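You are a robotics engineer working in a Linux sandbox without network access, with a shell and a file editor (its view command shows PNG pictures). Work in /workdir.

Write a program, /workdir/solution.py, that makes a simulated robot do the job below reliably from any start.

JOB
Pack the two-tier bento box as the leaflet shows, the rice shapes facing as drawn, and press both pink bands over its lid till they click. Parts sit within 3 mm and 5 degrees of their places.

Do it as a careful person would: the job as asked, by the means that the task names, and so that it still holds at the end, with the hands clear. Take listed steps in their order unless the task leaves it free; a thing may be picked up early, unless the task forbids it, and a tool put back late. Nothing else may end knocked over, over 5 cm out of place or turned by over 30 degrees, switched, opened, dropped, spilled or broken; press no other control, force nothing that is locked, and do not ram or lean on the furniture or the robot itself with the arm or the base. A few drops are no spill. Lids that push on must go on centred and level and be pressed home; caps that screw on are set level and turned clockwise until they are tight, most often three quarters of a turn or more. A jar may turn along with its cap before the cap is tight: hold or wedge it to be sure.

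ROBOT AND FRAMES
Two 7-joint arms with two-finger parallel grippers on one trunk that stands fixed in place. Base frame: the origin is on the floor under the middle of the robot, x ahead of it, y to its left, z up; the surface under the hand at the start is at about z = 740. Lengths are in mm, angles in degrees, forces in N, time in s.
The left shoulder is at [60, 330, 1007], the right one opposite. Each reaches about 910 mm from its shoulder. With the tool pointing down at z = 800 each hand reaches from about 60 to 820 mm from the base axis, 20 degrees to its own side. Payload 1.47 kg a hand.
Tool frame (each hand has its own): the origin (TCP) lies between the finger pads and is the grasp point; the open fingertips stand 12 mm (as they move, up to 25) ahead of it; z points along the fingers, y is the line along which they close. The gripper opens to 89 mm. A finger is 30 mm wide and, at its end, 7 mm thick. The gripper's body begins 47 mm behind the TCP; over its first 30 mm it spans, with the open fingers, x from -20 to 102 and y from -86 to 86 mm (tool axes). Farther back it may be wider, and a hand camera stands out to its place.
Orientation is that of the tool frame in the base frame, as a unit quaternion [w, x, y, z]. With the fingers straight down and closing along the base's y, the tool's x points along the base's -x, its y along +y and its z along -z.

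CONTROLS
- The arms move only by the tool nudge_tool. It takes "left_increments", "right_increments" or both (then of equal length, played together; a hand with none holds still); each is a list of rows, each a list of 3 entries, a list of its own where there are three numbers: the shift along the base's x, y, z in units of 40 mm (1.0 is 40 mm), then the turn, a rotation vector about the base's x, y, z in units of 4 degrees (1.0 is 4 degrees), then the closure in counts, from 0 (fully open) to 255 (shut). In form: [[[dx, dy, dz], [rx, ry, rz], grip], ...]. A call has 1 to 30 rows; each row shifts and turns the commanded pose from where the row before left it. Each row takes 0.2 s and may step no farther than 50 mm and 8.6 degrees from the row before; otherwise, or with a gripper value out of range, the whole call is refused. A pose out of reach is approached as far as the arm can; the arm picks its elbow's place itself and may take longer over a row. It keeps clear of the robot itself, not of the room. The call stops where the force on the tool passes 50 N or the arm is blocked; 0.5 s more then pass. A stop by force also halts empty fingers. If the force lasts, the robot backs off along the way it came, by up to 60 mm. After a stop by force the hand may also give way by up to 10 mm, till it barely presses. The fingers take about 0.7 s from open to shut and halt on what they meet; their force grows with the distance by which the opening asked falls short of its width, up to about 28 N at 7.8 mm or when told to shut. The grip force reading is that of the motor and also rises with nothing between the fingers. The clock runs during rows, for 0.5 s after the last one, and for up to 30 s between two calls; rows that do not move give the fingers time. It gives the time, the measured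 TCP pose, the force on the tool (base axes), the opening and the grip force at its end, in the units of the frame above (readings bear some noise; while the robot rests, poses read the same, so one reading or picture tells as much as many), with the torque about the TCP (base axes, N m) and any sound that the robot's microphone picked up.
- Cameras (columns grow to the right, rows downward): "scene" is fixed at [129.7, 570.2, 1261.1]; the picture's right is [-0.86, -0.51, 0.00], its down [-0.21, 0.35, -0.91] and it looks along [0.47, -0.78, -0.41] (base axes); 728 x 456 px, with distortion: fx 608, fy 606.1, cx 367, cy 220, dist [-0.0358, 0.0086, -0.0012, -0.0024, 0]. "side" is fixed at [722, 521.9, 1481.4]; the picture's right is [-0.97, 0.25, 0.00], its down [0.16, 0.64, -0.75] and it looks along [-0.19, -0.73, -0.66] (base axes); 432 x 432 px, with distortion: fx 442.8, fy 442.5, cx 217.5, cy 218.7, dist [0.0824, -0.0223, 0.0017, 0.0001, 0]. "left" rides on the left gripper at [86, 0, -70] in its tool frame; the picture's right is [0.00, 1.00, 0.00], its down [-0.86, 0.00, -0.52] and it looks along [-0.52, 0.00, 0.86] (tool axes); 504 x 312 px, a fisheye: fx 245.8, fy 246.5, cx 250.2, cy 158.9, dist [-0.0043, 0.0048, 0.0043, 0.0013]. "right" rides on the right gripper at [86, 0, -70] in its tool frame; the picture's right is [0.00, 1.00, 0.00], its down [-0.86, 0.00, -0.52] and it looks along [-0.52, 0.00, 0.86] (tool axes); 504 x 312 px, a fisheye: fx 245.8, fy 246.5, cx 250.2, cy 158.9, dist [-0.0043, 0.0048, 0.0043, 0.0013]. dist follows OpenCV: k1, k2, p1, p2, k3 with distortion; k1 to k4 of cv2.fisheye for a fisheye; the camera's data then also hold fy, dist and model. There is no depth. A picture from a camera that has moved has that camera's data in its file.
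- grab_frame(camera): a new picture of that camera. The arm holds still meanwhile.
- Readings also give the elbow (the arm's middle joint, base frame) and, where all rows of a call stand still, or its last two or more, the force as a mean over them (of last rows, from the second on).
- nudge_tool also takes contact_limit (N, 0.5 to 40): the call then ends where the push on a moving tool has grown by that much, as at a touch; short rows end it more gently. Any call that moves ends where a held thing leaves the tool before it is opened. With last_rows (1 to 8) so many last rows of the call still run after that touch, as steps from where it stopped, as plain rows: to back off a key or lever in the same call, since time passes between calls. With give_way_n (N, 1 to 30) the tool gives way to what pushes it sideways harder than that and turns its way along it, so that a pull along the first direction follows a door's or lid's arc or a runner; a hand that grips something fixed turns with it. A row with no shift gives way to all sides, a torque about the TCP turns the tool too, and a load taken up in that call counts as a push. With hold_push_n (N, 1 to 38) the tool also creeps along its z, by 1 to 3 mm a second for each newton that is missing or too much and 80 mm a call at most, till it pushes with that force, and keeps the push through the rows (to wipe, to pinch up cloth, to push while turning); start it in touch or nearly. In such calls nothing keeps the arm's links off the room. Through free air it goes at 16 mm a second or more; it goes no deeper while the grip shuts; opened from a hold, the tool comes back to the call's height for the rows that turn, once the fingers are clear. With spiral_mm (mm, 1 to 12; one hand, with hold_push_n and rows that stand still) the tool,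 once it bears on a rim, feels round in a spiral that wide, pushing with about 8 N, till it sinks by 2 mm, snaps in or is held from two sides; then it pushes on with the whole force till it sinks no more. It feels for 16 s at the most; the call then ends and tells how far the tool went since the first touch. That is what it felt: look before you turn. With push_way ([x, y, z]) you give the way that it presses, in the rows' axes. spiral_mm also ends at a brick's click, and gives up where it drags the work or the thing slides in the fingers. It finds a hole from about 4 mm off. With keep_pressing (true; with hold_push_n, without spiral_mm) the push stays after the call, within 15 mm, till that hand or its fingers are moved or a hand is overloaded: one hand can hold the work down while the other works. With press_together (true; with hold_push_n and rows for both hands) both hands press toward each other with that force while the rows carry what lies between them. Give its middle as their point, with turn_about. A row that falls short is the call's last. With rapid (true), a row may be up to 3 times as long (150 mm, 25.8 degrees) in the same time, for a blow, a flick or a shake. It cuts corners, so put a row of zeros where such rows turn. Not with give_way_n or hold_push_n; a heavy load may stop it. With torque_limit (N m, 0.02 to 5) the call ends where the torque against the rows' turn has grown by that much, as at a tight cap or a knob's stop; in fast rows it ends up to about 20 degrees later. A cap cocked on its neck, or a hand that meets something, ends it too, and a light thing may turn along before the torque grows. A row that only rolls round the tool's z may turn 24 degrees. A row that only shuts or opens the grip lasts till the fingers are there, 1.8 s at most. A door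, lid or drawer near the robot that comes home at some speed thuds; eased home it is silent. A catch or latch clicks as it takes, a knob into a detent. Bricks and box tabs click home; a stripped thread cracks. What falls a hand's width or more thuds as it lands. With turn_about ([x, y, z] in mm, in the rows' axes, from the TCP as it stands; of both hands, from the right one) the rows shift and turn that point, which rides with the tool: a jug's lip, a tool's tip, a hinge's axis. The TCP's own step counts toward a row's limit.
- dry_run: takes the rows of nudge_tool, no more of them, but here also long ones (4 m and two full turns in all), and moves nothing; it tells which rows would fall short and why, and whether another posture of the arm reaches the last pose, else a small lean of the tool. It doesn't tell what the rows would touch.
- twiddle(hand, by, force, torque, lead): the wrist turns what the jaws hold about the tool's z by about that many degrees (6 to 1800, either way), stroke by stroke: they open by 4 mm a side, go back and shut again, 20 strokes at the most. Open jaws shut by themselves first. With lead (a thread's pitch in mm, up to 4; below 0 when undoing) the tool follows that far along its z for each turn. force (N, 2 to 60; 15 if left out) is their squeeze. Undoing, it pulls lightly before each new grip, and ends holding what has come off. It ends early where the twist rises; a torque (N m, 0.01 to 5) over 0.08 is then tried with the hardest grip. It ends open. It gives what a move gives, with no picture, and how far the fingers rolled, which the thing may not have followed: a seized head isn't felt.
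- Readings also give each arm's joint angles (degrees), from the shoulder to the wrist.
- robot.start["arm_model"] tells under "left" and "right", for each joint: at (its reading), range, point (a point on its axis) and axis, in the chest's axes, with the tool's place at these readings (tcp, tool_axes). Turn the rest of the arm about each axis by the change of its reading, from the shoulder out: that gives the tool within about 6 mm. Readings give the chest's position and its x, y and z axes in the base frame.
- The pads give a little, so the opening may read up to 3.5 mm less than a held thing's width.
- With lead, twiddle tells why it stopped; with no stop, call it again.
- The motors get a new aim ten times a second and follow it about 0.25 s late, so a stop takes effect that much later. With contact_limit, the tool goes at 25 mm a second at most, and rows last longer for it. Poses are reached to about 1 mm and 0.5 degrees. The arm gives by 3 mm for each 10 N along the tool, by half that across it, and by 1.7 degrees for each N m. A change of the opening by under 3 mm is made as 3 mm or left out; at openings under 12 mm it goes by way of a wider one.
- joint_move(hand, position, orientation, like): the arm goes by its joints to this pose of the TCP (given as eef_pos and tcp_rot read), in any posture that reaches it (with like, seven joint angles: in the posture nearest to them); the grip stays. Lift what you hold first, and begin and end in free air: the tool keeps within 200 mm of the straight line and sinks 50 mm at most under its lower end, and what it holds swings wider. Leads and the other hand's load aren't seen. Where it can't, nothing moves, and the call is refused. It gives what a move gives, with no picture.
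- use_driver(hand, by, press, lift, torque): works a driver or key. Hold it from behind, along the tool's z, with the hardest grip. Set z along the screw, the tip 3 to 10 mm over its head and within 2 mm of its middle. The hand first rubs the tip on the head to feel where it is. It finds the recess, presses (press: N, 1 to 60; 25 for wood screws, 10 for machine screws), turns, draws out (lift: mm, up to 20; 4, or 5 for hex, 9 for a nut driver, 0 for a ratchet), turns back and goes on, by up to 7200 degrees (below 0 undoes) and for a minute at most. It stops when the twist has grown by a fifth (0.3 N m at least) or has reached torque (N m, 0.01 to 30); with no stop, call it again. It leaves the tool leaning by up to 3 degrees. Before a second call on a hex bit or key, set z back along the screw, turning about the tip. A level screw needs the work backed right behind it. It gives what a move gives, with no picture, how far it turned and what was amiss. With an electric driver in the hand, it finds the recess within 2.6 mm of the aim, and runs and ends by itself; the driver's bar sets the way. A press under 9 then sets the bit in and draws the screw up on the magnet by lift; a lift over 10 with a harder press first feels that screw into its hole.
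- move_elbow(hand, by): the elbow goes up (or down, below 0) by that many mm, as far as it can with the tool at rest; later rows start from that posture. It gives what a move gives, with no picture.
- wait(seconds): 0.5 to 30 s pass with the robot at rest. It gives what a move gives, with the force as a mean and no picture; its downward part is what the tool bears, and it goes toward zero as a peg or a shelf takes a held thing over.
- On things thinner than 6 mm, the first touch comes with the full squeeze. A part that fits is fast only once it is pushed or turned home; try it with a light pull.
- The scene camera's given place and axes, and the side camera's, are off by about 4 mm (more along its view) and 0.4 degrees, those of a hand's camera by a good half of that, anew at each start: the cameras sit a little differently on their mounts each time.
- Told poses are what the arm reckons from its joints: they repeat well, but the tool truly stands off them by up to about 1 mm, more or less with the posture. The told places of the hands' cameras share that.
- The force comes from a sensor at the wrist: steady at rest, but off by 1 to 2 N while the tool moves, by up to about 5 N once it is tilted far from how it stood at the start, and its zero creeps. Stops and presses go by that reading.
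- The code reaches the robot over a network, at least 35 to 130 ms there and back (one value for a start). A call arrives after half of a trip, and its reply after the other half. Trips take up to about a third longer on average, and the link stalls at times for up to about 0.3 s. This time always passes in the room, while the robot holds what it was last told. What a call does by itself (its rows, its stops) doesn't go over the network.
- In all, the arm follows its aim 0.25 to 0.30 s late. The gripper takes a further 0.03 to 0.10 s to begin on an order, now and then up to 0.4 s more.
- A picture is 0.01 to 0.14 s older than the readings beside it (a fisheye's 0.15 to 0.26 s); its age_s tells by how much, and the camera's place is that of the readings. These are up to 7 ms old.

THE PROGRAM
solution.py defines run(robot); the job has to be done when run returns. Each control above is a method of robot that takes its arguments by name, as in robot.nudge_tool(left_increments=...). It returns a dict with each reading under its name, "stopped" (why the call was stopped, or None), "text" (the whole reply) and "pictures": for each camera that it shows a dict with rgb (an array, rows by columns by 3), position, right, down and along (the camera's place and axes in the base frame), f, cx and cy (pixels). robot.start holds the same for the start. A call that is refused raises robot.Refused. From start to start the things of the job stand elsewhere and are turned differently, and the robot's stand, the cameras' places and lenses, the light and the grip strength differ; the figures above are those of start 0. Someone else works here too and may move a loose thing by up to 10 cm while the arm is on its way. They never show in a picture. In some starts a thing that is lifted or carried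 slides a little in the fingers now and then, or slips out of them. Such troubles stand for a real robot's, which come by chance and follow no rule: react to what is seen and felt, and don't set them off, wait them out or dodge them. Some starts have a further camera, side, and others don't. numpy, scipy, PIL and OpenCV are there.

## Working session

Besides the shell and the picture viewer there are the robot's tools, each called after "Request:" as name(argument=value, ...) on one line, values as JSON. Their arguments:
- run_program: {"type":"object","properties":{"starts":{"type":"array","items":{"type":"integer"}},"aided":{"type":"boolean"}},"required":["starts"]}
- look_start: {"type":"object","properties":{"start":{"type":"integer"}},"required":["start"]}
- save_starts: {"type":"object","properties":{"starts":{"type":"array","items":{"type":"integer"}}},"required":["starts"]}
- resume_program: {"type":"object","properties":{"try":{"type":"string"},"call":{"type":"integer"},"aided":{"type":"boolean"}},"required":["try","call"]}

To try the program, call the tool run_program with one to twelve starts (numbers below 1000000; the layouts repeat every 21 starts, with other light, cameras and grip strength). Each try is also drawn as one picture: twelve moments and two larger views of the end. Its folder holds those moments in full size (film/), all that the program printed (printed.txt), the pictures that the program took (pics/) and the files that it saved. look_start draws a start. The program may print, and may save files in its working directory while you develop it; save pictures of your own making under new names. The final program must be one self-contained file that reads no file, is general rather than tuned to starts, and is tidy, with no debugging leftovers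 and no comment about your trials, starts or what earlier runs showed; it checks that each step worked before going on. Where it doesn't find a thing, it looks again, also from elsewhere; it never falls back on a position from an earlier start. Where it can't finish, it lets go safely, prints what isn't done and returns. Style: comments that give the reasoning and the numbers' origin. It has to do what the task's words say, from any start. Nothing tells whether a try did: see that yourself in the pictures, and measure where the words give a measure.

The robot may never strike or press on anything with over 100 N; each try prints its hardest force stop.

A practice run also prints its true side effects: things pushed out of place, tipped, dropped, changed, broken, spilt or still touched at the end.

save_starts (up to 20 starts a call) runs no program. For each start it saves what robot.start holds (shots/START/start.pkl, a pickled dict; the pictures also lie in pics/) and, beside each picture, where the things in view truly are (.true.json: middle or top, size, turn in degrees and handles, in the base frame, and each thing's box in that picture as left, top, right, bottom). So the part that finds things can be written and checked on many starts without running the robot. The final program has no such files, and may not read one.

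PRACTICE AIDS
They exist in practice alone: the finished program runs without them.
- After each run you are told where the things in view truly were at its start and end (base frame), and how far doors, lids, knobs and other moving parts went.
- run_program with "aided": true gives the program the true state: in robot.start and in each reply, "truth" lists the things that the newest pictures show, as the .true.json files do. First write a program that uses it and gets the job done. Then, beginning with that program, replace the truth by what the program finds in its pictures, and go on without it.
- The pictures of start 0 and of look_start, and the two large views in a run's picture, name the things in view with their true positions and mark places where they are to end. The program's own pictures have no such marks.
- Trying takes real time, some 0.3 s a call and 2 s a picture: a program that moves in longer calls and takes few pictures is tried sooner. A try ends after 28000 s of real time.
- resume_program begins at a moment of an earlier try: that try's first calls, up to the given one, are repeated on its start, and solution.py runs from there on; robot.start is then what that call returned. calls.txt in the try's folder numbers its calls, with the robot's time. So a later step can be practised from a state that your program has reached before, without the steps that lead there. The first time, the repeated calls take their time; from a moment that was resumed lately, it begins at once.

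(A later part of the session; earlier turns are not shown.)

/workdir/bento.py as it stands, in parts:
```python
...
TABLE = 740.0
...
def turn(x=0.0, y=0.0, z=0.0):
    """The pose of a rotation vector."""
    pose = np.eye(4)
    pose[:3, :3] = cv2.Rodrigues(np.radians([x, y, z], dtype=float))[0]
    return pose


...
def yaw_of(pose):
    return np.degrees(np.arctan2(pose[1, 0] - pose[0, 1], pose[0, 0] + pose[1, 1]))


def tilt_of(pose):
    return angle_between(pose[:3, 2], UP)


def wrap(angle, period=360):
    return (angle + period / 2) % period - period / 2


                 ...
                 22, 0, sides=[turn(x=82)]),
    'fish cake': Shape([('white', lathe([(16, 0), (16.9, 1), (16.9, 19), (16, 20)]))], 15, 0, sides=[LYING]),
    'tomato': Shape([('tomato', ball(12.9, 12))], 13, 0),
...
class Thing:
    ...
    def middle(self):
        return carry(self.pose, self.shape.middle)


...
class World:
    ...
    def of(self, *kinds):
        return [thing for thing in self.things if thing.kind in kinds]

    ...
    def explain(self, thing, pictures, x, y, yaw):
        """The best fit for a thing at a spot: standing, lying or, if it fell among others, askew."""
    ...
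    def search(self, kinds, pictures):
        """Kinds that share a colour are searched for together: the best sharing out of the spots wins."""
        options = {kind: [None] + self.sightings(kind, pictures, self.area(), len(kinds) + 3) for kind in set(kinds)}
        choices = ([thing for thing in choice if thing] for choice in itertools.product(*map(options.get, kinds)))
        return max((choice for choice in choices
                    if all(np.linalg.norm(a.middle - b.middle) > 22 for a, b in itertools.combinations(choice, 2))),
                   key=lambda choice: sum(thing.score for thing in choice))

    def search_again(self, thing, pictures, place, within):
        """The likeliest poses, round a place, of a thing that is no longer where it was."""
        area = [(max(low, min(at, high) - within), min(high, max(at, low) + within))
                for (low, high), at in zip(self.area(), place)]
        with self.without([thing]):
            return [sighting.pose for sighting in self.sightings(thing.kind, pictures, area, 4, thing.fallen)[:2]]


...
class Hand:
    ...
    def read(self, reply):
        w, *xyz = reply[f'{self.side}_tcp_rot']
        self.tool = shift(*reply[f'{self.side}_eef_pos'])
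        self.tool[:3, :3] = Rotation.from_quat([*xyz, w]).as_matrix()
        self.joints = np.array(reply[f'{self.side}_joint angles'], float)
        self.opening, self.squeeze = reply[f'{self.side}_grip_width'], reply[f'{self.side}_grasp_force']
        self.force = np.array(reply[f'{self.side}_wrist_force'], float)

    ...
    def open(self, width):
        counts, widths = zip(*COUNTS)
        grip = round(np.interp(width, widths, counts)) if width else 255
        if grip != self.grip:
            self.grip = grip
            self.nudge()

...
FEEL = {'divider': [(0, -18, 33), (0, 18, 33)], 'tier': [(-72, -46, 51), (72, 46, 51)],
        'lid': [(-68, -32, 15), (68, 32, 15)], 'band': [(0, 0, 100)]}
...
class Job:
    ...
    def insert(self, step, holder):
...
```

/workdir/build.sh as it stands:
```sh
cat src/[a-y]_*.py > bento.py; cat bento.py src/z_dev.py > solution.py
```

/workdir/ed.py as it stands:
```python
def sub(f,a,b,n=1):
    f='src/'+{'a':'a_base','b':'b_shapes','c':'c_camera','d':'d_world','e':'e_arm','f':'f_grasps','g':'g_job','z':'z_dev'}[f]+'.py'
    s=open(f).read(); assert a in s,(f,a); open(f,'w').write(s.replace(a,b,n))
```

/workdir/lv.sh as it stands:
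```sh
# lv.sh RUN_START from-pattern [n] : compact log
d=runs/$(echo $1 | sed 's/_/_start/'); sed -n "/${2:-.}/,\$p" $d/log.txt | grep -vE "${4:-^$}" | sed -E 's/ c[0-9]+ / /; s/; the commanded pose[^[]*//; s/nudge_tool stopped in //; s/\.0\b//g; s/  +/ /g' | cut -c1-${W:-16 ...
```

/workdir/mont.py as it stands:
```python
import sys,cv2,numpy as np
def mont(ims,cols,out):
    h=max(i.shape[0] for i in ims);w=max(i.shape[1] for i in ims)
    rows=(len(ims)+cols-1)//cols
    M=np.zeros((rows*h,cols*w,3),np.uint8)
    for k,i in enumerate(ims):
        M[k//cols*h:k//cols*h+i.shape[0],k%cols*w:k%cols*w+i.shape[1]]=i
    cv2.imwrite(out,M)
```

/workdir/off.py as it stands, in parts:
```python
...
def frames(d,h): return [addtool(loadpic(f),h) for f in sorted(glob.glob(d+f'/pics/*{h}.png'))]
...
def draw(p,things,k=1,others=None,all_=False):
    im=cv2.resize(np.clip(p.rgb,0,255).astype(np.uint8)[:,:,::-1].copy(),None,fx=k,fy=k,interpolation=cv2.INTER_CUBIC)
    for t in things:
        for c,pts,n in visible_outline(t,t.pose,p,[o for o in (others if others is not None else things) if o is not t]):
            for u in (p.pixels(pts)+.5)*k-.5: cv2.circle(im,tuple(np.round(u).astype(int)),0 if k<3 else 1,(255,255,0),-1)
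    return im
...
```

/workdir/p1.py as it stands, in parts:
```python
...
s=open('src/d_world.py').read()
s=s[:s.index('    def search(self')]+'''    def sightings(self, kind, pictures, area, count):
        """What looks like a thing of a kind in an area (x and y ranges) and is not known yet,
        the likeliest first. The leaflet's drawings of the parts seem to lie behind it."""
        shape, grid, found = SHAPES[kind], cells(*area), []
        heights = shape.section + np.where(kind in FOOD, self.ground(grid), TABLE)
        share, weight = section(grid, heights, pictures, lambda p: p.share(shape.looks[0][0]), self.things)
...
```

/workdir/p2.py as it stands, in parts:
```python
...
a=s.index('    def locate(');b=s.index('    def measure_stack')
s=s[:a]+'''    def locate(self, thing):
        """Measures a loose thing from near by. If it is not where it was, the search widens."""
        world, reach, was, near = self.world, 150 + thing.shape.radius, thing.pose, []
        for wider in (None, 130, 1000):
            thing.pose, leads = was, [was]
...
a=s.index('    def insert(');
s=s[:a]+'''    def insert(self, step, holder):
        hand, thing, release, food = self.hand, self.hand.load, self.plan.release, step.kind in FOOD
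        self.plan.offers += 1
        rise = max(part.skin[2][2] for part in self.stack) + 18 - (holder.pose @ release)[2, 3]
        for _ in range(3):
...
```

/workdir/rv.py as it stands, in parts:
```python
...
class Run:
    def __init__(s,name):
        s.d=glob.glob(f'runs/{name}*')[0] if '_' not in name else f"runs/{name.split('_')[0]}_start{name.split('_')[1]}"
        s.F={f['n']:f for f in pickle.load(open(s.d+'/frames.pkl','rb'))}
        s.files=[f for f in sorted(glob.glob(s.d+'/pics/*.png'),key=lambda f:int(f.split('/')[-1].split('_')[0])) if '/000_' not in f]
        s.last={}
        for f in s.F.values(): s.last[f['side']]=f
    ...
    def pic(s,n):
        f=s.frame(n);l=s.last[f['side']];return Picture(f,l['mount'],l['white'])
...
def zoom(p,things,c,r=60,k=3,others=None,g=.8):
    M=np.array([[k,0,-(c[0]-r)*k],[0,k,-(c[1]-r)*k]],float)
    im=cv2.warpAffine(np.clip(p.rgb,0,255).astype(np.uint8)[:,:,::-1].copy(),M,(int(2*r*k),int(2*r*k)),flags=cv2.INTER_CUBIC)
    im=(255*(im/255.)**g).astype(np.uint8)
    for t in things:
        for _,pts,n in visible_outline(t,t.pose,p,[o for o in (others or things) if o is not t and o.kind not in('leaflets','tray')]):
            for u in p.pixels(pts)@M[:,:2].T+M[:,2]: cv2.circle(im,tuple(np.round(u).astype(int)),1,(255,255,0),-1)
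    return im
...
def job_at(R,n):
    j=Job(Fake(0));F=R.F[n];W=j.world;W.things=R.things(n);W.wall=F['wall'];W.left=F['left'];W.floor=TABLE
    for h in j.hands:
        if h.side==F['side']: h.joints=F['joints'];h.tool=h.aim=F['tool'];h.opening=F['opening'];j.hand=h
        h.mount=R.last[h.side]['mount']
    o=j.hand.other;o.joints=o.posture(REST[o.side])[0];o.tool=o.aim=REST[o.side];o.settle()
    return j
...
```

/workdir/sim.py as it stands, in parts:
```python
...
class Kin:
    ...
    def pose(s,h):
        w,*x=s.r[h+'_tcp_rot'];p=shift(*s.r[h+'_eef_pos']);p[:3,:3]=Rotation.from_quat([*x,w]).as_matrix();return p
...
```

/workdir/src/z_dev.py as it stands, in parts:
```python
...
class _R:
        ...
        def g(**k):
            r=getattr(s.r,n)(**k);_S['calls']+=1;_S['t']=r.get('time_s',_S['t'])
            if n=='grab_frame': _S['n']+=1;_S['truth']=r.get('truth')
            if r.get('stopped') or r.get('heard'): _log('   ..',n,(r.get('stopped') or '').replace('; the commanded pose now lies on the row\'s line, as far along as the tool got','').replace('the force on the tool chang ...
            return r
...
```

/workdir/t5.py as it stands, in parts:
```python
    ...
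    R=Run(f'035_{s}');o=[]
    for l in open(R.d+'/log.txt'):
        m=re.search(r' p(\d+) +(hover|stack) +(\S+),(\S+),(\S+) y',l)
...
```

```bash
cd /workdir && export OMP_NUM_THREADS=1 && python - <<'E'
from ed import sub
sub('d',"return np.maximum.reduce([.866 * (front - x) + .5 * (z - TABLE), right - y, z - 1005])","return np.maximum(.866 * (front - x) + .5 * (z - TABLE), np.maximum(right - y, z - 1005))")
E
sh build.sh; grep -n "fit" sim.py | head -3 | cut -c1-200; sed -i '0,/^\(bento\|B\)\.fit *=/s//\1.ball_in_cup=lambda t,p:t.pose\n&/' sim.py
(timeout 300 python sim.py 3 2>&1 | tail -3 | cut -c1-200) & cat > t9.py <<'E'
from rv import *
import time
R=Run('036_16')
for kind,far,near,pl in(('band',(157,158,159),(160,161),(341,39)),('heart',(53,54,55),(56,57),(392,-260)),('tomato',(109,110,111),(112,113),(554,-323))):
    j=job_at(R,far[0]);W=j.world;t=min(W.of(kind),key=lambda t:np.linalg.norm(t.pose[:2,3]-pl));t.fallen=True;t0=time.time()
    ps=W.search_again(t,[R.pic(n) for n in far],pl,150);print(kind,[(p[:3,3],round(tilt_of(p))) for p in ps],round(time.time()-t0))
    t.pose=ps[0];r=W.explain(t,[R.pic(n) for n in near],*t.middle[:2],yaw_of(t.pose));print(r.pose[:3,3],yaw_of(r.pose),tilt_of(r.pose),r.merit,round(time.time()-t0))
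E
python t9.py 2>&1 | tail -7; wait
```

```text
31:bento.fit=lambda t,start,*a,**k:Fit(start,1,1,99)
band [(array([342.1,  41.2, 749.3]), 1), (array([338.1,  41.2, 754.8]), 2)] 10
[341.4 -22.1 798.8] 91.88909059080126 88.11194984427043 0.1437580850202649 12
heart [(array([ 427.2, -189. ,  760.3]), 90)] 2
[ 427.  -189.   760.3] 145.35638384505407 89.99988919300884 0.7066128264138828 3
tomato [(array([ 553.5, -323. ,  749. ]), 0)] 0
[ 553.2 -322.2  749. ] 3.182806604263534e-14 8.408695236852925e-06 0.6102378644507203 0
3 785s real29 box [340. -40.] *BOXR0/0 *HEARR31/30 *TOMAR24/24 *ROLLR45/45 []
```

```bash
cd /workdir && export OMP_NUM_THREADS=1 && python - <<'E'
from ed import sub
sub('d','''        if thing.fallen and (perch''','''        # Astride the box, a band hangs 8 mm over the table.
        if thing.fallen and thing.kind == 'band':
            rises.append(TABLE + 8 - low)
        if thing.fallen and (perch''')
E
sh build.sh; python t9.py 2>&1 | head -2
```

```text
band [(array([341.9,  41.5, 748. ]), 0), (array([341.8,  41.5, 748. ]), 0)] 15
[342.1  41.7 748. ] 88.7740112837225 0.00028480870229907095 0.5058473806051368 17
```

Request:
run_program(starts=[22,24,25,26,27,28,29,30], aided=true)

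```text
start 22: the program ran to its end; ended at 1353 s after 985 calls; force stops 0; side effects: none; picture: runs/037_start22/film.png
truly, at the start (base frame, mm): bento box middle [672.0, -107.0, 763.0], turned -90.0 degrees; upper bento tier middle [717.0, 97.0, 766.0], turned 75.0 degrees; bento lid middle [800.0, -125.0, 760.0], turned -92.0 degrees; green divider middle [564.0, 146.0, 764.0], turned -116.0 degrees; green divider middle [547.0, 110.0, 764.0], turned -116.0 degrees; green divider middle [529.0, 74.0, 764.0], turned -116.0 degrees; green divider middle [512.0, 38.0, 764.0], turned -116.0 degrees; heart onigiri middle [590.0, -464.0, 753.0], turned 21.0 degrees; heart onigiri middle [510.0, -378.0, 762.0], turned 105.0 degrees; triangle onigiri middle [444.0, -243.0, 753.0], turned 119.0 degrees; orange food cup middle [422.0, -427.0, 750.0], turned -60.0 degrees; omelette roll middle [842.0, -436.0, 758.0], turned 139.0 degrees; orange food cup middle [419.0, -340.0, 750.0], turned 128.0 degrees; omelette roll middle [616.0, -391.0, 762.0], turned 129.0 degrees; cherry tomato middle [658.0, -246.0, 752.0], turned 40.0 degrees; meatball middle [758.0, -228.0, 752.0], turned 136.0 degrees
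truly, at the end (base frame, mm): bento box middle [320.0, -37.0, 762.0], turned 91.0 degrees; upper bento tier middle [320.0, -37.0, 804.0], turned 90.0 degrees; bento lid middle [320.0, -37.0, 843.0], turned 90.0 degrees; green divider middle [321.0, -65.0, 805.0], turned -90.0 degrees; green divider middle [321.0, -8.0, 805.0], turned -90.0 degrees; green divider middle [321.0, -65.0, 760.0], turned -89.0 degrees; green divider middle [320.0, -9.0, 760.0], turned -89.0 degrees; heart onigiri middle [320.0, -94.0, 757.0], turned 91.0 degrees; heart onigiri middle [320.0, 18.0, 757.0], turned -90.0 degrees; triangle onigiri middle [324.0, -38.0, 757.0], turned -90.0 degrees; orange food cup middle [299.0, 19.0, 799.0], turned -149.0 degrees; omelette roll middle [299.0, -37.0, 802.0], turned -101.0 degrees; orange food cup middle [342.0, 19.0, 799.0], turned 24.0 degrees; omelette roll middle [342.0, -37.0, 802.0], turned 36.0 degrees; cherry tomato middle [299.0, 20.0, 805.0], turned 11.0 degrees; meatball middle [342.0, 19.0, 805.0], turned -119.0 degrees
end 1353s calls 985 pics 158 real 1136

start 24: the program ran to its end; ended at 1123 s after 860 calls; force stops 0; side effects: none; picture: runs/037_start24/film.png
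truly, at the start (base frame, mm): bento box middle [676.0, -135.0, 763.0], turned -87.0 degrees; upper bento tier middle [780.0, 110.0, 766.0], turned 76.0 degrees; bento lid middle [801.0, -112.0, 760.0], turned -91.0 degrees; green divider middle [638.0, 138.0, 764.0], turned -93.0 degrees; green divider middle [636.0, 98.0, 764.0], turned -93.0 degrees; green divider middle [634.0, 59.0, 764.0], turned -93.0 degrees; green divider middle [631.0, 19.0, 764.0], turned -93.0 degrees; heart onigiri middle [540.0, 45.0, 753.0], turned 98.0 degrees; heart onigiri middle [541.0, -456.0, 757.0], turned 68.0 degrees; triangle onigiri middle [726.0, -407.0, 762.0], turned -72.0 degrees; orange food cup middle [821.0, -276.0, 759.0], turned 4.0 degrees; omelette roll middle [904.0, -427.0, 753.0], turned -92.0 degrees; orange food cup middle [456.0, -238.0, 750.0], turned -133.0 degrees; omelette roll middle [639.0, -435.0, 762.0], turned 21.0 degrees; cherry tomato middle [458.0, -423.0, 752.0], turned -133.0 degrees; meatball middle [389.0, -328.0, 752.0], turned 121.0 degrees
truly, at the end (base frame, mm): bento box middle [340.0, -31.0, 762.0], turned -90.0 degrees; upper bento tier middle [339.0, -31.0, 804.0], turned 89.0 degrees; bento lid middle [339.0, -30.0, 843.0], turned -91.0 degrees; green divider middle [339.0, -59.0, 805.0], turned -91.0 degrees; green divider middle [339.0, -2.0, 805.0], turned -91.0 degrees; green divider middle [340.0, -59.0, 760.0], turned -90.0 degrees; green divider middle [340.0, -2.0, 760.0], turned -90.0 degrees; heart onigiri middle [340.0, 26.0, 757.0], turned -90.0 degrees; heart onigiri middle [339.0, -88.0, 757.0], turned -90.0 degrees; triangle onigiri middle [339.0, -27.0, 757.0], turned 29.0 degrees; orange food cup middle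 [319.0, 26.0, 799.0], turned -145.0 degrees; omelette roll middle [318.0, -30.0, 802.0], turned -35.0 degrees; orange food cup middle [361.0, 25.0, 799.0], turned 2.0 degrees; omelette roll middle [361.0, -31.0, 802.0], turned 110.0 degrees; cherry tomato middle [319.0, 27.0, 805.0], turned -179.0 degrees; meatball middle [362.0, 25.0, 805.0], turned 151.0 degrees
end 1123s calls 860 pics 136 real 919

start 25: the program ran to its end; ended at 1052 s after 822 calls; force stops 0; side effects: none; picture: runs/037_start25/film.png
truly, at the start (base frame, mm): bento box middle [670.0, -125.0, 763.0], turned -90.0 degrees; upper bento tier middle [733.0, 114.0, 766.0], turned -91.0 degrees; bento lid middle [792.0, -111.0, 760.0], turned -91.0 degrees; green divider middle [565.0, 169.0, 764.0], turned -67.0 degrees; green divider middle [581.0, 133.0, 764.0], turned -67.0 degrees; green divider middle [597.0, 96.0, 764.0], turned -67.0 degrees; green divider middle [613.0, 59.0, 764.0], turned -67.0 degrees; heart onigiri middle [801.0, -251.0, 760.0], turned 27.0 degrees; heart onigiri middle [551.0, -350.0, 762.0], turned -94.0 degrees; triangle onigiri middle [813.0, -343.0, 762.0], turned 8.0 degrees; orange food cup middle [556.0, -217.0, 750.0], turned 173.0 degrees; omelette roll middle [433.0, -355.0, 753.0], turned -23.0 degrees; orange food cup middle [711.0, -289.0, 759.0], turned -90.0 degrees; omelette roll middle [697.0, -411.0, 762.0], turned -19.0 degrees; cherry tomato middle [624.0, -358.0, 761.0], turned -173.0 degrees; meatball middle [422.0, -205.0, 752.0], turned 44.0 degrees
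truly, at the end (base frame, mm): bento box middle [338.0, -35.0, 762.0], turned -90.0 degrees; upper bento tier middle [338.0, -34.0, 804.0], turned -90.0 degrees; bento lid middle [338.0, -35.0, 843.0], turned 90.0 degrees; green divider middle [338.0, -63.0, 805.0], turned -90.0 degrees; green divider middle [337.0, -5.0, 805.0], turned -90.0 degrees; green divider middle [338.0, -6.0, 760.0], turned -90.0 degrees; green divider middle [339.0, -63.0, 760.0], turned -90.0 degrees; heart onigiri middle [338.0, -92.0, 757.0], turned -90.0 degrees; heart onigiri middle [338.0, 22.0, 757.0], turned -90.0 degrees; triangle onigiri middle [343.0, -35.0, 757.0], turned -89.0 degrees; orange food cup middle [359.0, 23.0, 799.0], turned -82.0 degrees; omelette roll middle [358.0, -34.0, 802.0], turned 124.0 degrees; orange food cup middle [317.0, 23.0, 799.0], turned 121.0 degrees; omelette roll middle [316.0, -34.0, 802.0], turned 131.0 degrees; cherry tomato middle [316.0, 24.0, 805.0], turned -112.0 degrees; meatball middle [359.0, 23.0, 805.0], turned -45.0 degrees
end 1052s calls 822 pics 130 real 863

start 26: the program ran to its end; ended at 1327 s after 1010 calls; force stops 0; side effects: none; picture: runs/037_start26/film.png
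truly, at the start (base frame, mm): bento box middle [675.0, -132.0, 763.0], turned -90.0 degrees; upper bento tier middle [717.0, 110.0, 766.0], turned -86.0 degrees; bento lid middle [804.0, -152.0, 760.0], turned -91.0 degrees; green divider middle [544.0, 124.0, 764.0], turned -83.0 degrees; green divider middle [549.0, 84.0, 764.0], turned -83.0 degrees; green divider middle [553.0, 44.0, 764.0], turned -83.0 degrees; green divider middle [558.0, 4.0, 764.0], turned -83.0 degrees; heart onigiri middle [756.0, -293.0, 762.0], turned 137.0 degrees; heart onigiri middle [852.0, -403.0, 758.0], turned 10.0 degrees; triangle onigiri middle [546.0, -319.0, 762.0], turned -131.0 degrees; orange food cup middle [412.0, -428.0, 750.0], turned -124.0 degrees; omelette roll middle [557.0, -436.0, 762.0], turned -178.0 degrees; orange food cup middle [716.0, -434.0, 759.0], turned -144.0 degrees; omelette roll middle [631.0, -448.0, 759.0], turned -172.0 degrees; cherry tomato middle [793.0, -409.0, 761.0], turned -48.0 degrees; meatball middle [368.0, -280.0, 752.0], turned -90.0 degrees
truly, at the end (base frame, mm): bento box middle [322.0, -55.0, 762.0], turned -90.0 degrees; upper bento tier middle [323.0, -55.0, 804.0], turned 90.0 degrees; bento lid middle [322.0, -55.0, 843.0], turned 90.0 degrees; green divider middle [323.0, -83.0, 805.0], turned -90.0 degrees; green divider middle [323.0, -26.0, 805.0], turned -90.0 degrees; green divider middle [322.0, -83.0, 760.0], turned -90.0 degrees; green divider middle [322.0, -26.0, 760.0], turned -90.0 degrees; heart onigiri middle [322.0, 3.0, 757.0], turned -90.0 degrees; heart onigiri middle [322.0, -112.0, 757.0], turned -90.0 degrees; triangle onigiri middle [326.0, -54.0, 757.0], turned -89.0 degrees; orange food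 cup middle [343.0, 1.0, 799.0], turned 147.0 degrees; omelette roll middle [345.0, -55.0, 802.0], turned 155.0 degrees; orange food cup middle [302.0, 2.0, 799.0], turned 97.0 degrees; omelette roll middle [301.0, -55.0, 802.0], turned -4.0 degrees; cherry tomato middle [302.0, 2.0, 805.0], turned 12.0 degrees; meatball middle [343.0, 1.0, 805.0], turned 0.0 degrees
end 1327s calls 1010 pics 165 real 1086

start 27: the program ran to its end; ended at 1413 s after 1007 calls; force stops 0; side effects: none; picture: runs/037_start27/film.png
truly, at the start (base frame, mm): bento box middle [667.0, -130.0, 763.0], turned -92.0 degrees; upper bento tier middle [771.0, 99.0, 766.0], turned -105.0 degrees; bento lid middle [800.0, -125.0, 760.0], turned -92.0 degrees; green divider middle [579.0, 146.0, 764.0], turned -60.0 degrees; green divider middle [599.0, 111.0, 764.0], turned -60.0 degrees; green divider middle [619.0, 77.0, 764.0], turned -60.0 degrees; green divider middle [640.0, 42.0, 764.0], turned -60.0 degrees; heart onigiri middle [732.0, -265.0, 762.0], turned 75.0 degrees; heart onigiri middle [501.0, -36.0, 753.0], turned -156.0 degrees; triangle onigiri middle [385.0, -340.0, 753.0], turned 18.0 degrees; orange food cup middle [455.0, -381.0, 750.0], turned -47.0 degrees; omelette roll middle [687.0, -415.0, 762.0], turned 96.0 degrees; orange food cup middle [621.0, -263.0, 759.0], turned -133.0 degrees; omelette roll middle [577.0, -389.0, 762.0], turned -60.0 degrees; cherry tomato middle [592.0, -468.0, 752.0], turned 47.0 degrees; meatball middle [884.0, -387.0, 752.0], turned -175.0 degrees
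truly, at the end (base frame, mm): bento box middle [341.0, -35.0, 762.0], turned -91.0 degrees; upper bento tier middle [341.0, -35.0, 804.0], turned 89.0 degrees; bento lid middle [341.0, -35.0, 843.0], turned -91.0 degrees; green divider middle [341.0, -63.0, 760.0], turned -91.0 degrees; green divider middle [342.0, -7.0, 760.0], turned -91.0 degrees; green divider middle [341.0, -6.0, 805.0], turned -91.0 degrees; green divider middle [341.0, -64.0, 805.0], turned -91.0 degrees; heart onigiri middle [340.0, -93.0, 757.0], turned -91.0 degrees; heart onigiri middle [342.0, 22.0, 757.0], turned -90.0 degrees; triangle onigiri middle [340.0, -39.0, 757.0], turned 150.0 degrees; orange food cup middle [322.0, 22.0, 799.0], turned -154.0 degrees; omelette roll middle [320.0, -35.0, 802.0], turned 123.0 degrees; orange food cup middle [363.0, 22.0, 799.0], turned -13.0 degrees; omelette roll middle [362.0, -35.0, 802.0], turned 122.0 degrees; cherry tomato middle [320.0, 22.0, 806.0], turned 59.0 degrees; meatball middle [364.0, 22.0, 805.0], turned -13.0 degrees
end 1413s calls 1007 pics 161 real 1222

start 28: the program ran to its end; ended at 1146 s after 866 calls; force stops 0; side effects: none; picture: runs/037_start28/film.png
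truly, at the start (base frame, mm): bento box middle [673.0, -122.0, 763.0], turned -90.0 degrees; upper bento tier middle [799.0, 117.0, 766.0], turned -92.0 degrees; bento lid middle [804.0, -128.0, 760.0], turned -89.0 degrees; green divider middle [539.0, 154.0, 764.0], turned -94.0 degrees; green divider middle [536.0, 114.0, 764.0], turned -94.0 degrees; green divider middle [533.0, 74.0, 764.0], turned -94.0 degrees; green divider middle [530.0, 34.0, 764.0], turned -94.0 degrees; heart onigiri middle [566.0, -246.0, 759.0], turned 12.0 degrees; heart onigiri middle [523.0, -448.0, 760.0], turned -132.0 degrees; triangle onigiri middle [458.0, -279.0, 753.0], turned -94.0 degrees; orange food cup middle [495.0, -150.0, 750.0], turned -86.0 degrees; omelette roll middle [569.0, -363.0, 762.0], turned 5.0 degrees; orange food cup middle [882.0, -394.0, 750.0], turned -158.0 degrees; omelette roll middle [710.0, -273.0, 762.0], turned 97.0 degrees; cherry tomato middle [669.0, -465.0, 752.0], turned 64.0 degrees; meatball middle [532.0, -313.0, 761.0], turned 160.0 degrees
truly, at the end (base frame, mm): bento box middle [318.0, -37.0, 762.0], turned 89.0 degrees; upper bento tier middle [318.0, -37.0, 804.0], turned -91.0 degrees; bento lid middle [318.0, -38.0, 843.0], turned 89.0 degrees; green divider middle [317.0, -66.0, 805.0], turned -91.0 degrees; green divider middle [318.0, -8.0, 805.0], turned -91.0 degrees; green divider middle [317.0, -66.0, 760.0], turned -91.0 degrees; green divider middle [318.0, -9.0, 760.0], turned 89.0 degrees; heart onigiri middle [318.0, 20.0, 757.0], turned -91.0 degrees; heart onigiri middle [317.0, -94.0, 757.0], turned -91.0 degrees; triangle onigiri middle [317.0, -34.0, 757.0], turned 29.0 degrees; orange food cup middle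 [339.0, 19.0, 799.0], turned 2.0 degrees; omelette roll middle [339.0, -38.0, 802.0], turned 5.0 degrees; orange food cup middle [298.0, 17.0, 799.0], turned 20.0 degrees; omelette roll middle [296.0, -37.0, 802.0], turned 65.0 degrees; cherry tomato middle [297.0, 19.0, 805.0], turned 107.0 degrees; meatball middle [341.0, 18.0, 805.0], turned 143.0 degrees
Packed, but perhaps not within 3 mm and 5 degrees: cup.
end 1146s calls 866 pics 137 real 938

start 29: the program ran to its end; ended at 1221 s after 923 calls; force stops 0; side effects: none; picture: runs/037_start29/film.png
truly, at the start (base frame, mm): bento box middle [670.0, -125.0, 763.0], turned -90.0 degrees; upper bento tier middle [459.0, 60.0, 766.0], turned -60.0 degrees; bento lid middle [794.0, -114.0, 760.0], turned -92.0 degrees; green divider middle [676.0, 124.0, 764.0], turned -109.0 degrees; green divider middle [663.0, 86.0, 764.0], turned -109.0 degrees; green divider middle [651.0, 48.0, 764.0], turned -109.0 degrees; green divider middle [638.0, 10.0, 764.0], turned -109.0 degrees; heart onigiri middle [804.0, -348.0, 762.0], turned 99.0 degrees; heart onigiri middle [575.0, -244.0, 758.0], turned 88.0 degrees; triangle onigiri middle [362.0, -193.0, 753.0], turned 114.0 degrees; orange food cup middle [446.0, -462.0, 750.0], turned -22.0 degrees; omelette roll middle [606.0, -414.0, 762.0], turned 0.0 degrees; orange food cup middle [650.0, -247.0, 755.0], turned 16.0 degrees; omelette roll middle [428.0, -274.0, 753.0], turned 28.0 degrees; cherry tomato middle [743.0, -468.0, 752.0], turned 58.0 degrees; meatball middle [671.0, -394.0, 761.0], turned -16.0 degrees
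truly, at the end (base frame, mm): bento box middle [299.0, -29.0, 762.0], turned -90.0 degrees; upper bento tier middle [299.0, -29.0, 804.0], turned 90.0 degrees; bento lid middle [299.0, -29.0, 843.0], turned 90.0 degrees; green divider middle [299.0, -58.0, 805.0], turned -90.0 degrees; green divider middle [298.0, 0.0, 805.0], turned -90.0 degrees; green divider middle [300.0, -58.0, 760.0], turned -90.0 degrees; green divider middle [300.0, -1.0, 761.0], turned -90.0 degrees; heart onigiri middle [299.0, -87.0, 757.0], turned -90.0 degrees; heart onigiri middle [299.0, 28.0, 757.0], turned -90.0 degrees; triangle onigiri middle [298.0, -27.0, 757.0], turned 30.0 degrees; orange food cup middle [277.0, 29.0, 799.0], turned -112.0 degrees; omelette roll middle [278.0, -28.0, 802.0], turned 1.0 degrees; orange food cup middle [320.0, 28.0, 799.0], turned -132.0 degrees; omelette roll middle [319.0, -29.0, 802.0], turned -17.0 degrees; cherry tomato middle [278.0, 28.0, 805.0], turned 88.0 degrees; meatball middle [321.0, 28.0, 805.0], turned 15.0 degrees
end 1221s calls 923 pics 151 real 996

start 30: the program ran to its end; ended at 2145 s after 1651 calls; force stops 6, the hardest at 64 N; side effects: none; picture: runs/037_start30/film.png
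truly, at the start (base frame, mm): bento box middle [670.0, -125.0, 763.0], turned -90.0 degrees; upper bento tier middle [512.0, 61.0, 766.0], turned 81.0 degrees; bento lid middle [800.0, -125.0, 760.0], turned -92.0 degrees; green divider middle [747.0, 167.0, 764.0], turned -95.0 degrees; green divider middle [743.0, 127.0, 764.0], turned -95.0 degrees; green divider middle [740.0, 87.0, 764.0], turned -95.0 degrees; green divider middle [736.0, 48.0, 764.0], turned -95.0 degrees; heart onigiri middle [523.0, -317.0, 762.0], turned 168.0 degrees; heart onigiri middle [690.0, -466.0, 753.0], turned 21.0 degrees; triangle onigiri middle [384.0, -293.0, 753.0], turned 124.0 degrees; orange food cup middle [394.0, -132.0, 750.0], turned 8.0 degrees; omelette roll middle [776.0, -325.0, 762.0], turned -1.0 degrees; orange food cup middle [772.0, -436.0, 759.0], turned 3.0 degrees; omelette roll middle [700.0, -391.0, 762.0], turned 53.0 degrees; cherry tomato middle [827.0, -270.0, 761.0], turned -150.0 degrees; meatball middle [462.0, -379.0, 752.0], turned -111.0 degrees
truly, at the end (base frame, mm): bento box middle [301.0, 23.0, 762.0], turned 90.0 degrees; upper bento tier middle [301.0, 23.0, 804.0], turned 90.0 degrees; bento lid middle [800.0, -125.0, 760.0], turned -92.0 degrees; green divider middle [302.0, -5.0, 805.0], turned -90.0 degrees; green divider middle [301.0, 52.0, 805.0], turned -90.0 degrees; green divider middle [301.0, -6.0, 760.0], turned 90.0 degrees; green divider middle [301.0, 51.0, 760.0], turned 90.0 degrees; heart onigiri middle [300.0, 80.0, 757.0], turned -90.0 degrees; heart onigiri middle [300.0, -35.0, 757.0], turned -90.0 degrees; triangle onigiri middle [305.0, 24.0, 757.0], turned -90.0 degrees; orange food cup middle [323.0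, 80.0, 799.0], turned -58.0 degrees; omelette roll middle [280.0, 24.0, 802.0], turned -150.0 degrees; orange food cup middle [280.0, 81.0, 799.0], turned -116.0 degrees; omelette roll middle [322.0, 23.0, 802.0], turned 81.0 degrees; cherry tomato middle [280.0, 81.0, 805.0], turned -120.0 degrees; meatball middle [322.0, 80.0, 805.0], turned 91.0 degrees
Giving up: the pot is not to be seen.
Not packed: pot, lid, band, band.
end 2145s calls 1651 pics 329 real 1761
```

```bash
cd /workdir && cat > sm.py <<'E'
# sm.py RUN : per start the setbacks and the true end state
import sys,glob,re,pickle,numpy as np,itertools
sys.path.insert(0,'.')
from bento import turn,wrap
for d in sorted(glob.glob(f'runs/{sys.argv[1]}_start*'),key=lambda d:int(d.split('start')[1])):
    L=open(d+'/log.txt').read().split('\n');ev=[];last={};step=None
    for l in L:
        if m:=re.search(r'== (.*)',l): step=m[1]
        if m:=re.search(r'^(\d+)s.*(SETBACK|DRAG|FEEL|REVERSED|FORCED|Traceback|WATCHDOG) ?(.*)',l):
            t=re.sub(r' m\d\.\d\d e.*|\|.*|the |\(stopped.*','',m[3]).strip();ev.append((m[1],('' if m[2]=='SETBACK' else m[2]+' ')+t))
        if 'Traceback' in l: ev.append(('','CRASH'))
        if m:=re.search(r'RESULT ([a-z ]+) (\[[^\]]*\]|None)',l): last[step]=(m[1],m[2])
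    out=[f"{g[0][0]}:{k}"+(f"x{len(g)}" if len(g)>1 else '') for k,g in((k,list(g)) for k,g in itertools.groupby(ev,key=lambda e:e[1]))]
    F=pickle.load(open(d+'/frames.pkl','rb'));T=F[-1]['truth'] or [];bad=[];worst=(0,'')
    B={t['name']:t for t in T}
    if 'bento box' in B:
        yaw=wrap(B['bento box']['yaw']+90,180)-90
        for t in T:
            n=t['name'];c=np.array(t['centre'])-('triangle' in n)*4.1*turn(z=t['yaw'])[:3,1]
            h=B.get('upper bento tier') if c[2]>790 and 'tier' not in n else B['bento box']
            x,y,_=turn(z=-yaw)[:3,:3]@(c-h['centre'])
            P=[(28.3,0),(-28.3,0)] if 'divider' in n else [(57,0),(-57,0)] if 'heart' in n else [(-57,21.5),(-57,-21.5)] if 'cup' in n else [(0,21.5),(0,-21.5)] if 'roll' in n else [(-57,21.5)] if 'meat' in n else [(-57,-21.5)] if 'tomato' in n else [(57,-21)] if 'fish' in n else [(0,0)]
            e=min(np.hypot(x-a,y-b) for a,b in P);rep=360 if 'heart' in n else 120 if 'tri' in n else 180 if 'div' in n or 'bento' in n else 0
            dy=abs(wrap(t['yaw']-yaw,rep)) if rep else 0;tl=0 if 'meat' in n or 'tomato' in n else t['tilt']
            worst=max(worst,(round(e,1),n.split()[-1]))
            if e>2.6 or dy>4 or tl>4: bad.append(f"{n.split()[-1] if 'oni' not in n else n[:5]} {e:.1f} y{dy:.0f} t{tl}")
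    print(f"## {d.split('start')[1]} {L[-2].split()[0]} worst {worst[0]} {worst[1]} BAD {bad} own:",*[f"{k[:4]}{v.split()[0][1:] if v!='None' else v}" for k,v in last.values() if k in('pot','fish cake','band')]);print('  ','; '.join(out)[:int(sys.argv[2]) if sys.argv[2:] else 600])
E
python sm.py 037
```

```text
## 22 1348s worst 2.2 onigiri BAD ['heart 1.0 y180 t180', 'roll 0.6 y0 t180'] own: fish2.1 pot1.5 band1.8 band0.9
   321:right arm stopped on its way; 322:heart has slipped out; 368:REVERSED heart False [0.024000000208616257, 0.024000000208616257]; 417:REVERSED heart False [0.026000000536441803, 0.020999999716877937]; 803:right arm stopped on its way; 804:roll has slipped out; 843:REVERSED roll False [0.32199999690055847, 0.0949999988079071]; 877:REVERSED roll False [0.1120000034570694]
## 24 1118s worst 1.8 tomato BAD [] own: fish1. pot1.7 band1.5 band1.5
   878:DRAG fish cake
## 25 1046s worst 1.5 roll BAD [] own: fish2.1 pot1.1 band1.3 band1.2
   775:fish cake has slipped out
## 26 1324s worst 1.8 meatball BAD [] own: fish0.5 pot2.2 band1.8 band2.5
   98:something is in way at box; 303:right hand did not get therex2; 553:right arm has no free way; 705:DRAG meatball; 1008:DRAG fish cake; 1009:left arm has no free way; 1028:DRAG fish cake
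## 27 1408s worst 1.5 cup BAD [] own: fish2. pot2.2 band1.9 band1.2
   302:right hand did not get there; 345:DRAG triangle; 400:something is in way at triangle; 570:tier has moved
## 28 1141s worst 3.4 cup BAD ['cup 3.4 y0 t0'] own: fish1. pot0.5 band0.9 band1.1
   860:DRAG fish cake
## 29 1219s worst 1.9 onigiri BAD [] own: fish0.9 pot0.2 band1.5 band1.3
   331:heart has moved; 941:DRAG fish cake
## 30 2140s worst 520.5 lid BAD ['lid 520.5 y2 t0'] own: fish0.3
   324:right hand did not get there; 406:right arm stopped on its way; 407:tier has slipped out; 470:FEEL tier True; 769:meatball does not go inx2; 819:right hand did not get there; 826:meatball has slipped out; 885:meatball does not go inx2; 933:right arm stopped on its way; 940:meatball has slipped out; 945:right arm stopped on its way; 1253:DRAG fish cake; 1319:right hand did not get there; 1320:pot has slipped out; 1411:pot is not to be seenx8
```

```bash
cd /workdir && export OMP_NUM_THREADS=1 && grep -E "REVERSED|left the tool" runs/037_start22/log.txt | sed -E 's/stopped.*one//' | cut -c1-150; grep -E "RESULT cup" runs/037_start28/log.txt | cut -c1-140; W=150 sh lv.sh 037_30 "== meatball" 32 "==|hover|locate|take" 
```

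```text
321s c225 p39    .. joint_move   [([390.7, -189.9, 887.6], [-0.2, -0.7, 1.0])]
368s c256 p46  REVERSED heart False [0.024000000208616257, 0.024000000208616257] | true [345.0, -150.0, 753.0] y56.0 t180 err [-0.1  0.4  0.1] dy179.1
417s c289 p51  REVERSED heart False [0.026000000536441803, 0.020999999716877937] | true [380.0, -239.0, 753.0] y45.0 t180 err [0.  0.2 0.1] dy-179.3
430s c298 p52    .. nudge_tool   [([380.4, -238.4, 773.3], [-0.2, 0.1, 0.2])]
803s c587 p95    .. joint_move  thud [([539.4, -227.0, 894.9], [0.5, 0.3, -0.4])]
843s c618 p101  REVERSED roll False [0.32199999690055847, 0.0949999988079071] | true [474.0, -192.0, 753.0] y-83.0 t180 err [-1.3 -0.9  2.4]
877s c645 p105  REVERSED roll False [0.1120000034570694] | true [381.0, -239.0, 753.0] y-22.0 t180 err [-0.3 -0.  -0.1]
957s c696 p111    .. nudge_tool   [([373.1, -238.3, 775.9], [-0.9, -0.4, -0.4])]
567s c420 p69   RESULT cup [1.1 0. ] -0.3,-1.0,-0.0 y-0.0 t0.0 m0.73 e0.76 w0.72 true [ 1.  -0.6] y93.0 t0 z789.0
615s c455 p74   RESULT cup [0.7 0. ] 0.6,0.4,0.0 y-0.0 t0.0 m0.61 e0.71 w0.62 true [2.  0.5] y111.0 t0 z789.0
954s c722 p114   RESULT cup [1.3 0. ] 0.8,-1.0,0.0 y0.0 t0.0 m0.57 e0.71 w0.60 true [ 0.9 -0.7] y93.0 t0 z789.0
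968s c732 p117   RESULT cup [3.3 0. ] 3.2,0.8,0.0 y-0.0 t0.0 m0.56 e0.69 w0.63 true [3.9 0.7] y111.0 t0 z789.0
755s p88 grip 23.2 2 [ 0. -0.7 0.4]
764s p89 stack 301.1,20.4,779 y-90.3 t0 m0.46 e0.62 w0.61 | true [301, 20, 804] y90 t0 err [0.1 0.4 0.5] dy-0.3
764s p89 load 23.2 2 | true [287, 76, 860] y-7 t0 err [ 0.8 -0.1 0.4]
769s p89 .. row 10 (right hand): touch [([322.8, 77.8, 847.2], [-0.3, -0.9, 1.4])]
769s p89 SETBACK the meatball does not go in m0.46 e0.62 w0.61
775s p90 stack 301.2,20.5,779 y-90.2 t0 m0.48 e0.61 w0.60 | true [301, 20, 804] y90 t0 err [0.2 0.5 0.5] dy-0.2
775s p90 load 23.2 2.2 | true [287, 78, 861] y-7 t0 err [ 0.5 -0.3 -0.2]
780s p90 .. row 11 (right hand): touch [([322.8, 78, 847.2], [-0.2, -0.8, 1.2])]
780s p90 SETBACK the meatball does not go in m0.48 e0.61 w0.60
794s p90 .. row 8 (right hand): touch [([461.5, -380.4, 781.1], [0, -0.4, 0.8])]
794s p90 release 461.4,-380.7,739.7 y-0.1 t0.1 [ 0. -0.4 0.8] 2
816s p93 grip 23.2 3.1 [-0.2 -0.7 0.6]
819s p93 .. row 2 (right hand): the held thing left the tool[([461.9, -379.9, 835.8], [0, -0.2, 0.1])]
819s p93 SETBACK the right hand did not get there (stopped in row 2 (right ha m0.33 e0.41 w0.32
826s p93 .. row 2 (right hand): the force on the tool passed its limit at 64 N (the readings are from after the stop)[([454.8, -368.6, 896], [0.5, -0.
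826s p93 load 21.7 0.1 | true [462, -380, 752] y-112 t0 err [ -8.3 14.7 116.1]
826s p93 SETBACK the meatball has slipped out m0.33 e0.41 w0.32
830s p93 .. row 3 (right hand): the force on the tool passed its limit at 60 N (the readings are from after the stop)[([447.1, -356.9, 904.9], [0.3, 0
871s p99 grip 24.3 7.8 [-0.4 -0.6 0.8]
880s p100 stack 301.3,20.5,779 y-90.2 t0 m0.47 e0.60 w0.60 | true [301, 20, 804] y90 t0 err [0.3 0.5 0.5] dy-0.2
880s p100 load 24.3 7.5 | true [288, 77, 862] y32 t43 err [-0.1 -0.3 -1.7]
885s p100 .. row 10 (right hand): touch [([322.8, 77.6, 847.1], [-0.5, -0.8, 1.5])]
885s p100 SETBACK the meatball does not go in m0.47 e0.60 w0.60
891s p101 stack 301.1,20.9,779 y-90.1 t0 m0.45 e0.59 w0.58 | true [301, 21, 804] y90 t0 err [ 0.1 -0.1 0.5] dy-0.1
891s p101 load 24.3 7.4 | true [288, 78, 862] y32 t43 err [-0.3 -0.1 -1.1]
896s p101 .. row 10 (right hand): touch [([322.4, 77.9, 847.1], [0.1, -0.1, 0.8])]
896s p101 SETBACK the meatball does not go in m0.45 e0.59 w0.58
906s p101 release 526.8,-403.5,748.8 y0 t0.2 [-1.4 -0.2 3.1] 6.7
930s p104 grip 23.9 5.6 [-0.4 -0.6 0.4]
933s p104 .. joint_move stopped (right hand): the held thing left the tool[([526.3, -404, 845.2], [-0.6, -0.5, 0.4])]
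933s p104 SETBACK the right arm stopped on its way (stopped (right hand): the m0.42 e0.54 w0.49
940s p104 .. row 2 (right hand): the force on the tool passed its limit at 61 N (the readings are from after the stop)[([526.6, -392.8, 907.7], [0.9, 
```

```bash
cd /workdir && export OMP_NUM_THREADS=1 && grep -E "^(7[45]|80|81)[0-9]s.* take|^13[0-2][0-9]s.*(take|locate|grip|left the)" runs/037_start30/log.txt | sed -E 's/stopped.*one//' | cut -c1-130; python - <<'E'
from rv import *
R=Run('037_30')
for n in(89,93): 
    f=R.F[n];print(n,f['joints'],f['tool'][:3,3],f['tool'][:3,0],f['wall'])
print(f['things'][0][1][:3,3],f['left'])
ims=[]
for n in(89,93):
    p=R.pic(n);im=draw(p,[],1);ims.append(im)
n0=[int(l.split()[2][1:]) for l in open(R.d+'/log.txt') if 'pot has slipped' in l][0]
for n in(n0,n0+1,n0+2,n0+3):
    p=R.pic(n);im=draw(p,[],1);cv2.putText(im,f'{n}',(2,14),0,.5,(0,255,255),1);ims.append(im)
mont(ims,3,'v/a.png')
E
```

```text
743s c552 p87  take right 461.9,-379.7,781.5 y75.0 t0.0 [38.  24.4 21.6 25.3]
804s c599 p92  take right 462.3,-379.8,781.5 y74.9 t0.0 [38.  24.4 21.6 25.3]
1316s c980 p145   grip 29.6 18.6 [ 0.3 -0.6 -0.2]
1319s c982 p145    .. nudge_tool   [([867.3, -379.0, 829.3], [0.4, -1.3, -0.3])]
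89 [ 74.4   4.8 -13.9 125.    1.5  50.3  59.6] [287.6  75.9 889. ] [1. 0. 0.] -500.0
93 [ 81.5  28.5 -89.4 138.2  39.1  49.   69.2] [ 461.9 -379.7  836.8] [-0.3 -1.   0. ] -500.0
[ 870. -319.  740.] 244.06057544379928
```

View /workdir/v/a.png

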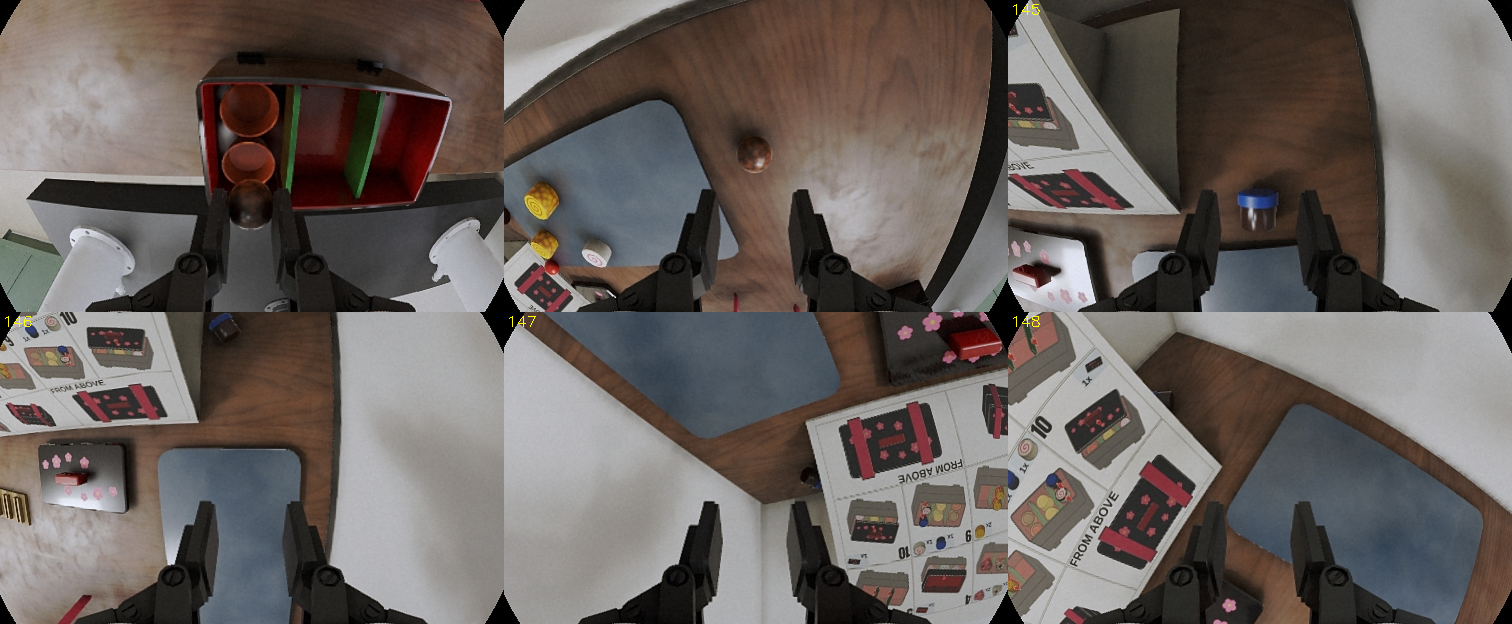

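```bash
cd /workdir && export OMP_NUM_THREADS=1 && python - <<'E'
from rv import *
import re
R=Run('037_28');prev=None
for n in range(74,118):
    T={t['name']+str(i):t for i,t in enumerate(R.F[n]['truth'])};ti=[t for k,t in T.items() if 'tier' in k];c=[t for k,t in T.items() if 'cup' in k and t['centre'][0]<310]
    if ti and c:
        v=(ti[0]['centre'][:2],ti[0]['yaw'],c[0]['centre'][:2])
        if v!=prev: print(n,*v,end=' | ')
        prev=v
print();print([l.split()[2]+l.split()[4][:4] for l in open(R.d+'/log.txt') if '==' in l or 'DRAG' in l][12:22])
for d in sorted(glob.glob('runs/03[67]_*')):
    L=[l for l in open(d+'/log.txt')];o=[];tk=None
    for l in L:
        if ' take ' in l: tk=l.split()
        if '  release' in l: rl=l.split()
        if 'RESULT cup' in l and len(o)<2: o.append(f"{tk[4][0]}{tk[7]} {rl[5]} own {l.split(']')[1].split()[0][:-4]} true {re.search(r'true (.*?\])',l)[1]}")
    print(d[-2:],*o,sep='  ')
R=Run('037_22');ims=[]
for n,c in((45,(345,-150,766)),(46,None),(50,(380,-239,766)),(51,None),(101,(474,-192,766)),(105,(381,-239,766))):
    p=R.pic(n);ims.append(zoom(p,[],(250,115),60,2,g=1))
mont(ims,6,'v/a.png')
E
```

```text
74 [320.0, -38.0] -90.0 [299.0, 17.0] | 87 [320.0, -37.0] -90.0 [299.0, 16.0] | 
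['p74meat', 'p79toma', 'p87roll', 'p92roll', 'p97fish', 'p104fish', 'p105pot', 'p113cup', 'p114cup', 'p117meat']
t0  rt36.0 y-89.2 own -0.2,-0.9, true [0.3 0.2]  rt49.0 y-104.2 own 0.2,1.3 true [0.8 2.2]
12  lt36.0 y-89.9 own -0.3,-1.6 true [-0.  -1.5]  rt49.0 y59.9 own 0.8,0.6 true [1.  0.4]
16  rt36.0 y-90.1 own 0.6,-0.9 true [ 0.8 -1. ]  rt49.0 y-135.5 own 2.1,0.0 true [2.2 0. ]
t2  rt36.0 y-149.2 own -0.2,-1.5 true [ 0.2 -1. ]  rt49.0 y-104.4 own 1.3,0.4 true [1.7 1.2]
22  rt36.0 y-103.9 own 0.7,-0.0 true [0.4 0.6]  rt49.0 y-88.8 own 0.4,-0.4, true [0.5 0.8]
24  rt36.0 y135.6 own 1.2,-0.9 true [ 0.2 -0.9]  rt49.0 y-149.2 own -0.7,-0.4, true [-1.3  0.3]
25  rt36.0 y106.0 own 0.4,-0.8 true [1.3 0.3]  rt49.0 y-149.0 own -0.1,1.0, true [-0.3  1.3]
26  rt36.0 y-89.7 own -0.2,-1.4 true [ 0.1 -1.3]  rt49.0 y-119.6 own -0.8,1.2 true [-0.1  0.7]
27  rt36.0 y120.3 own -0.1,0.5 true [ 0.1 -0.2]  rt49.0 y-104.7 own 0.9,0.8 true [0.9 0.8]
28  rt36.0 y90.1 own -0.3,-1.0, true [ 1.  -0.6]  rt49.0 y-180.0 own 0.6,0.4 true [2.  0.5]
29  rt36.0 y-149.8 own 0.3,0.1 true [-1.  -0.4]  rt49.0 y-90.1 own -0.2,-1.1 true [-1.1 -0.3]
30  rt36.0 y59.8 own 0.8,-0.1 true [-0.1  0.3]  rt49.0 y-120.0 own -0.3,-0.5 true [0.  0.4]
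```

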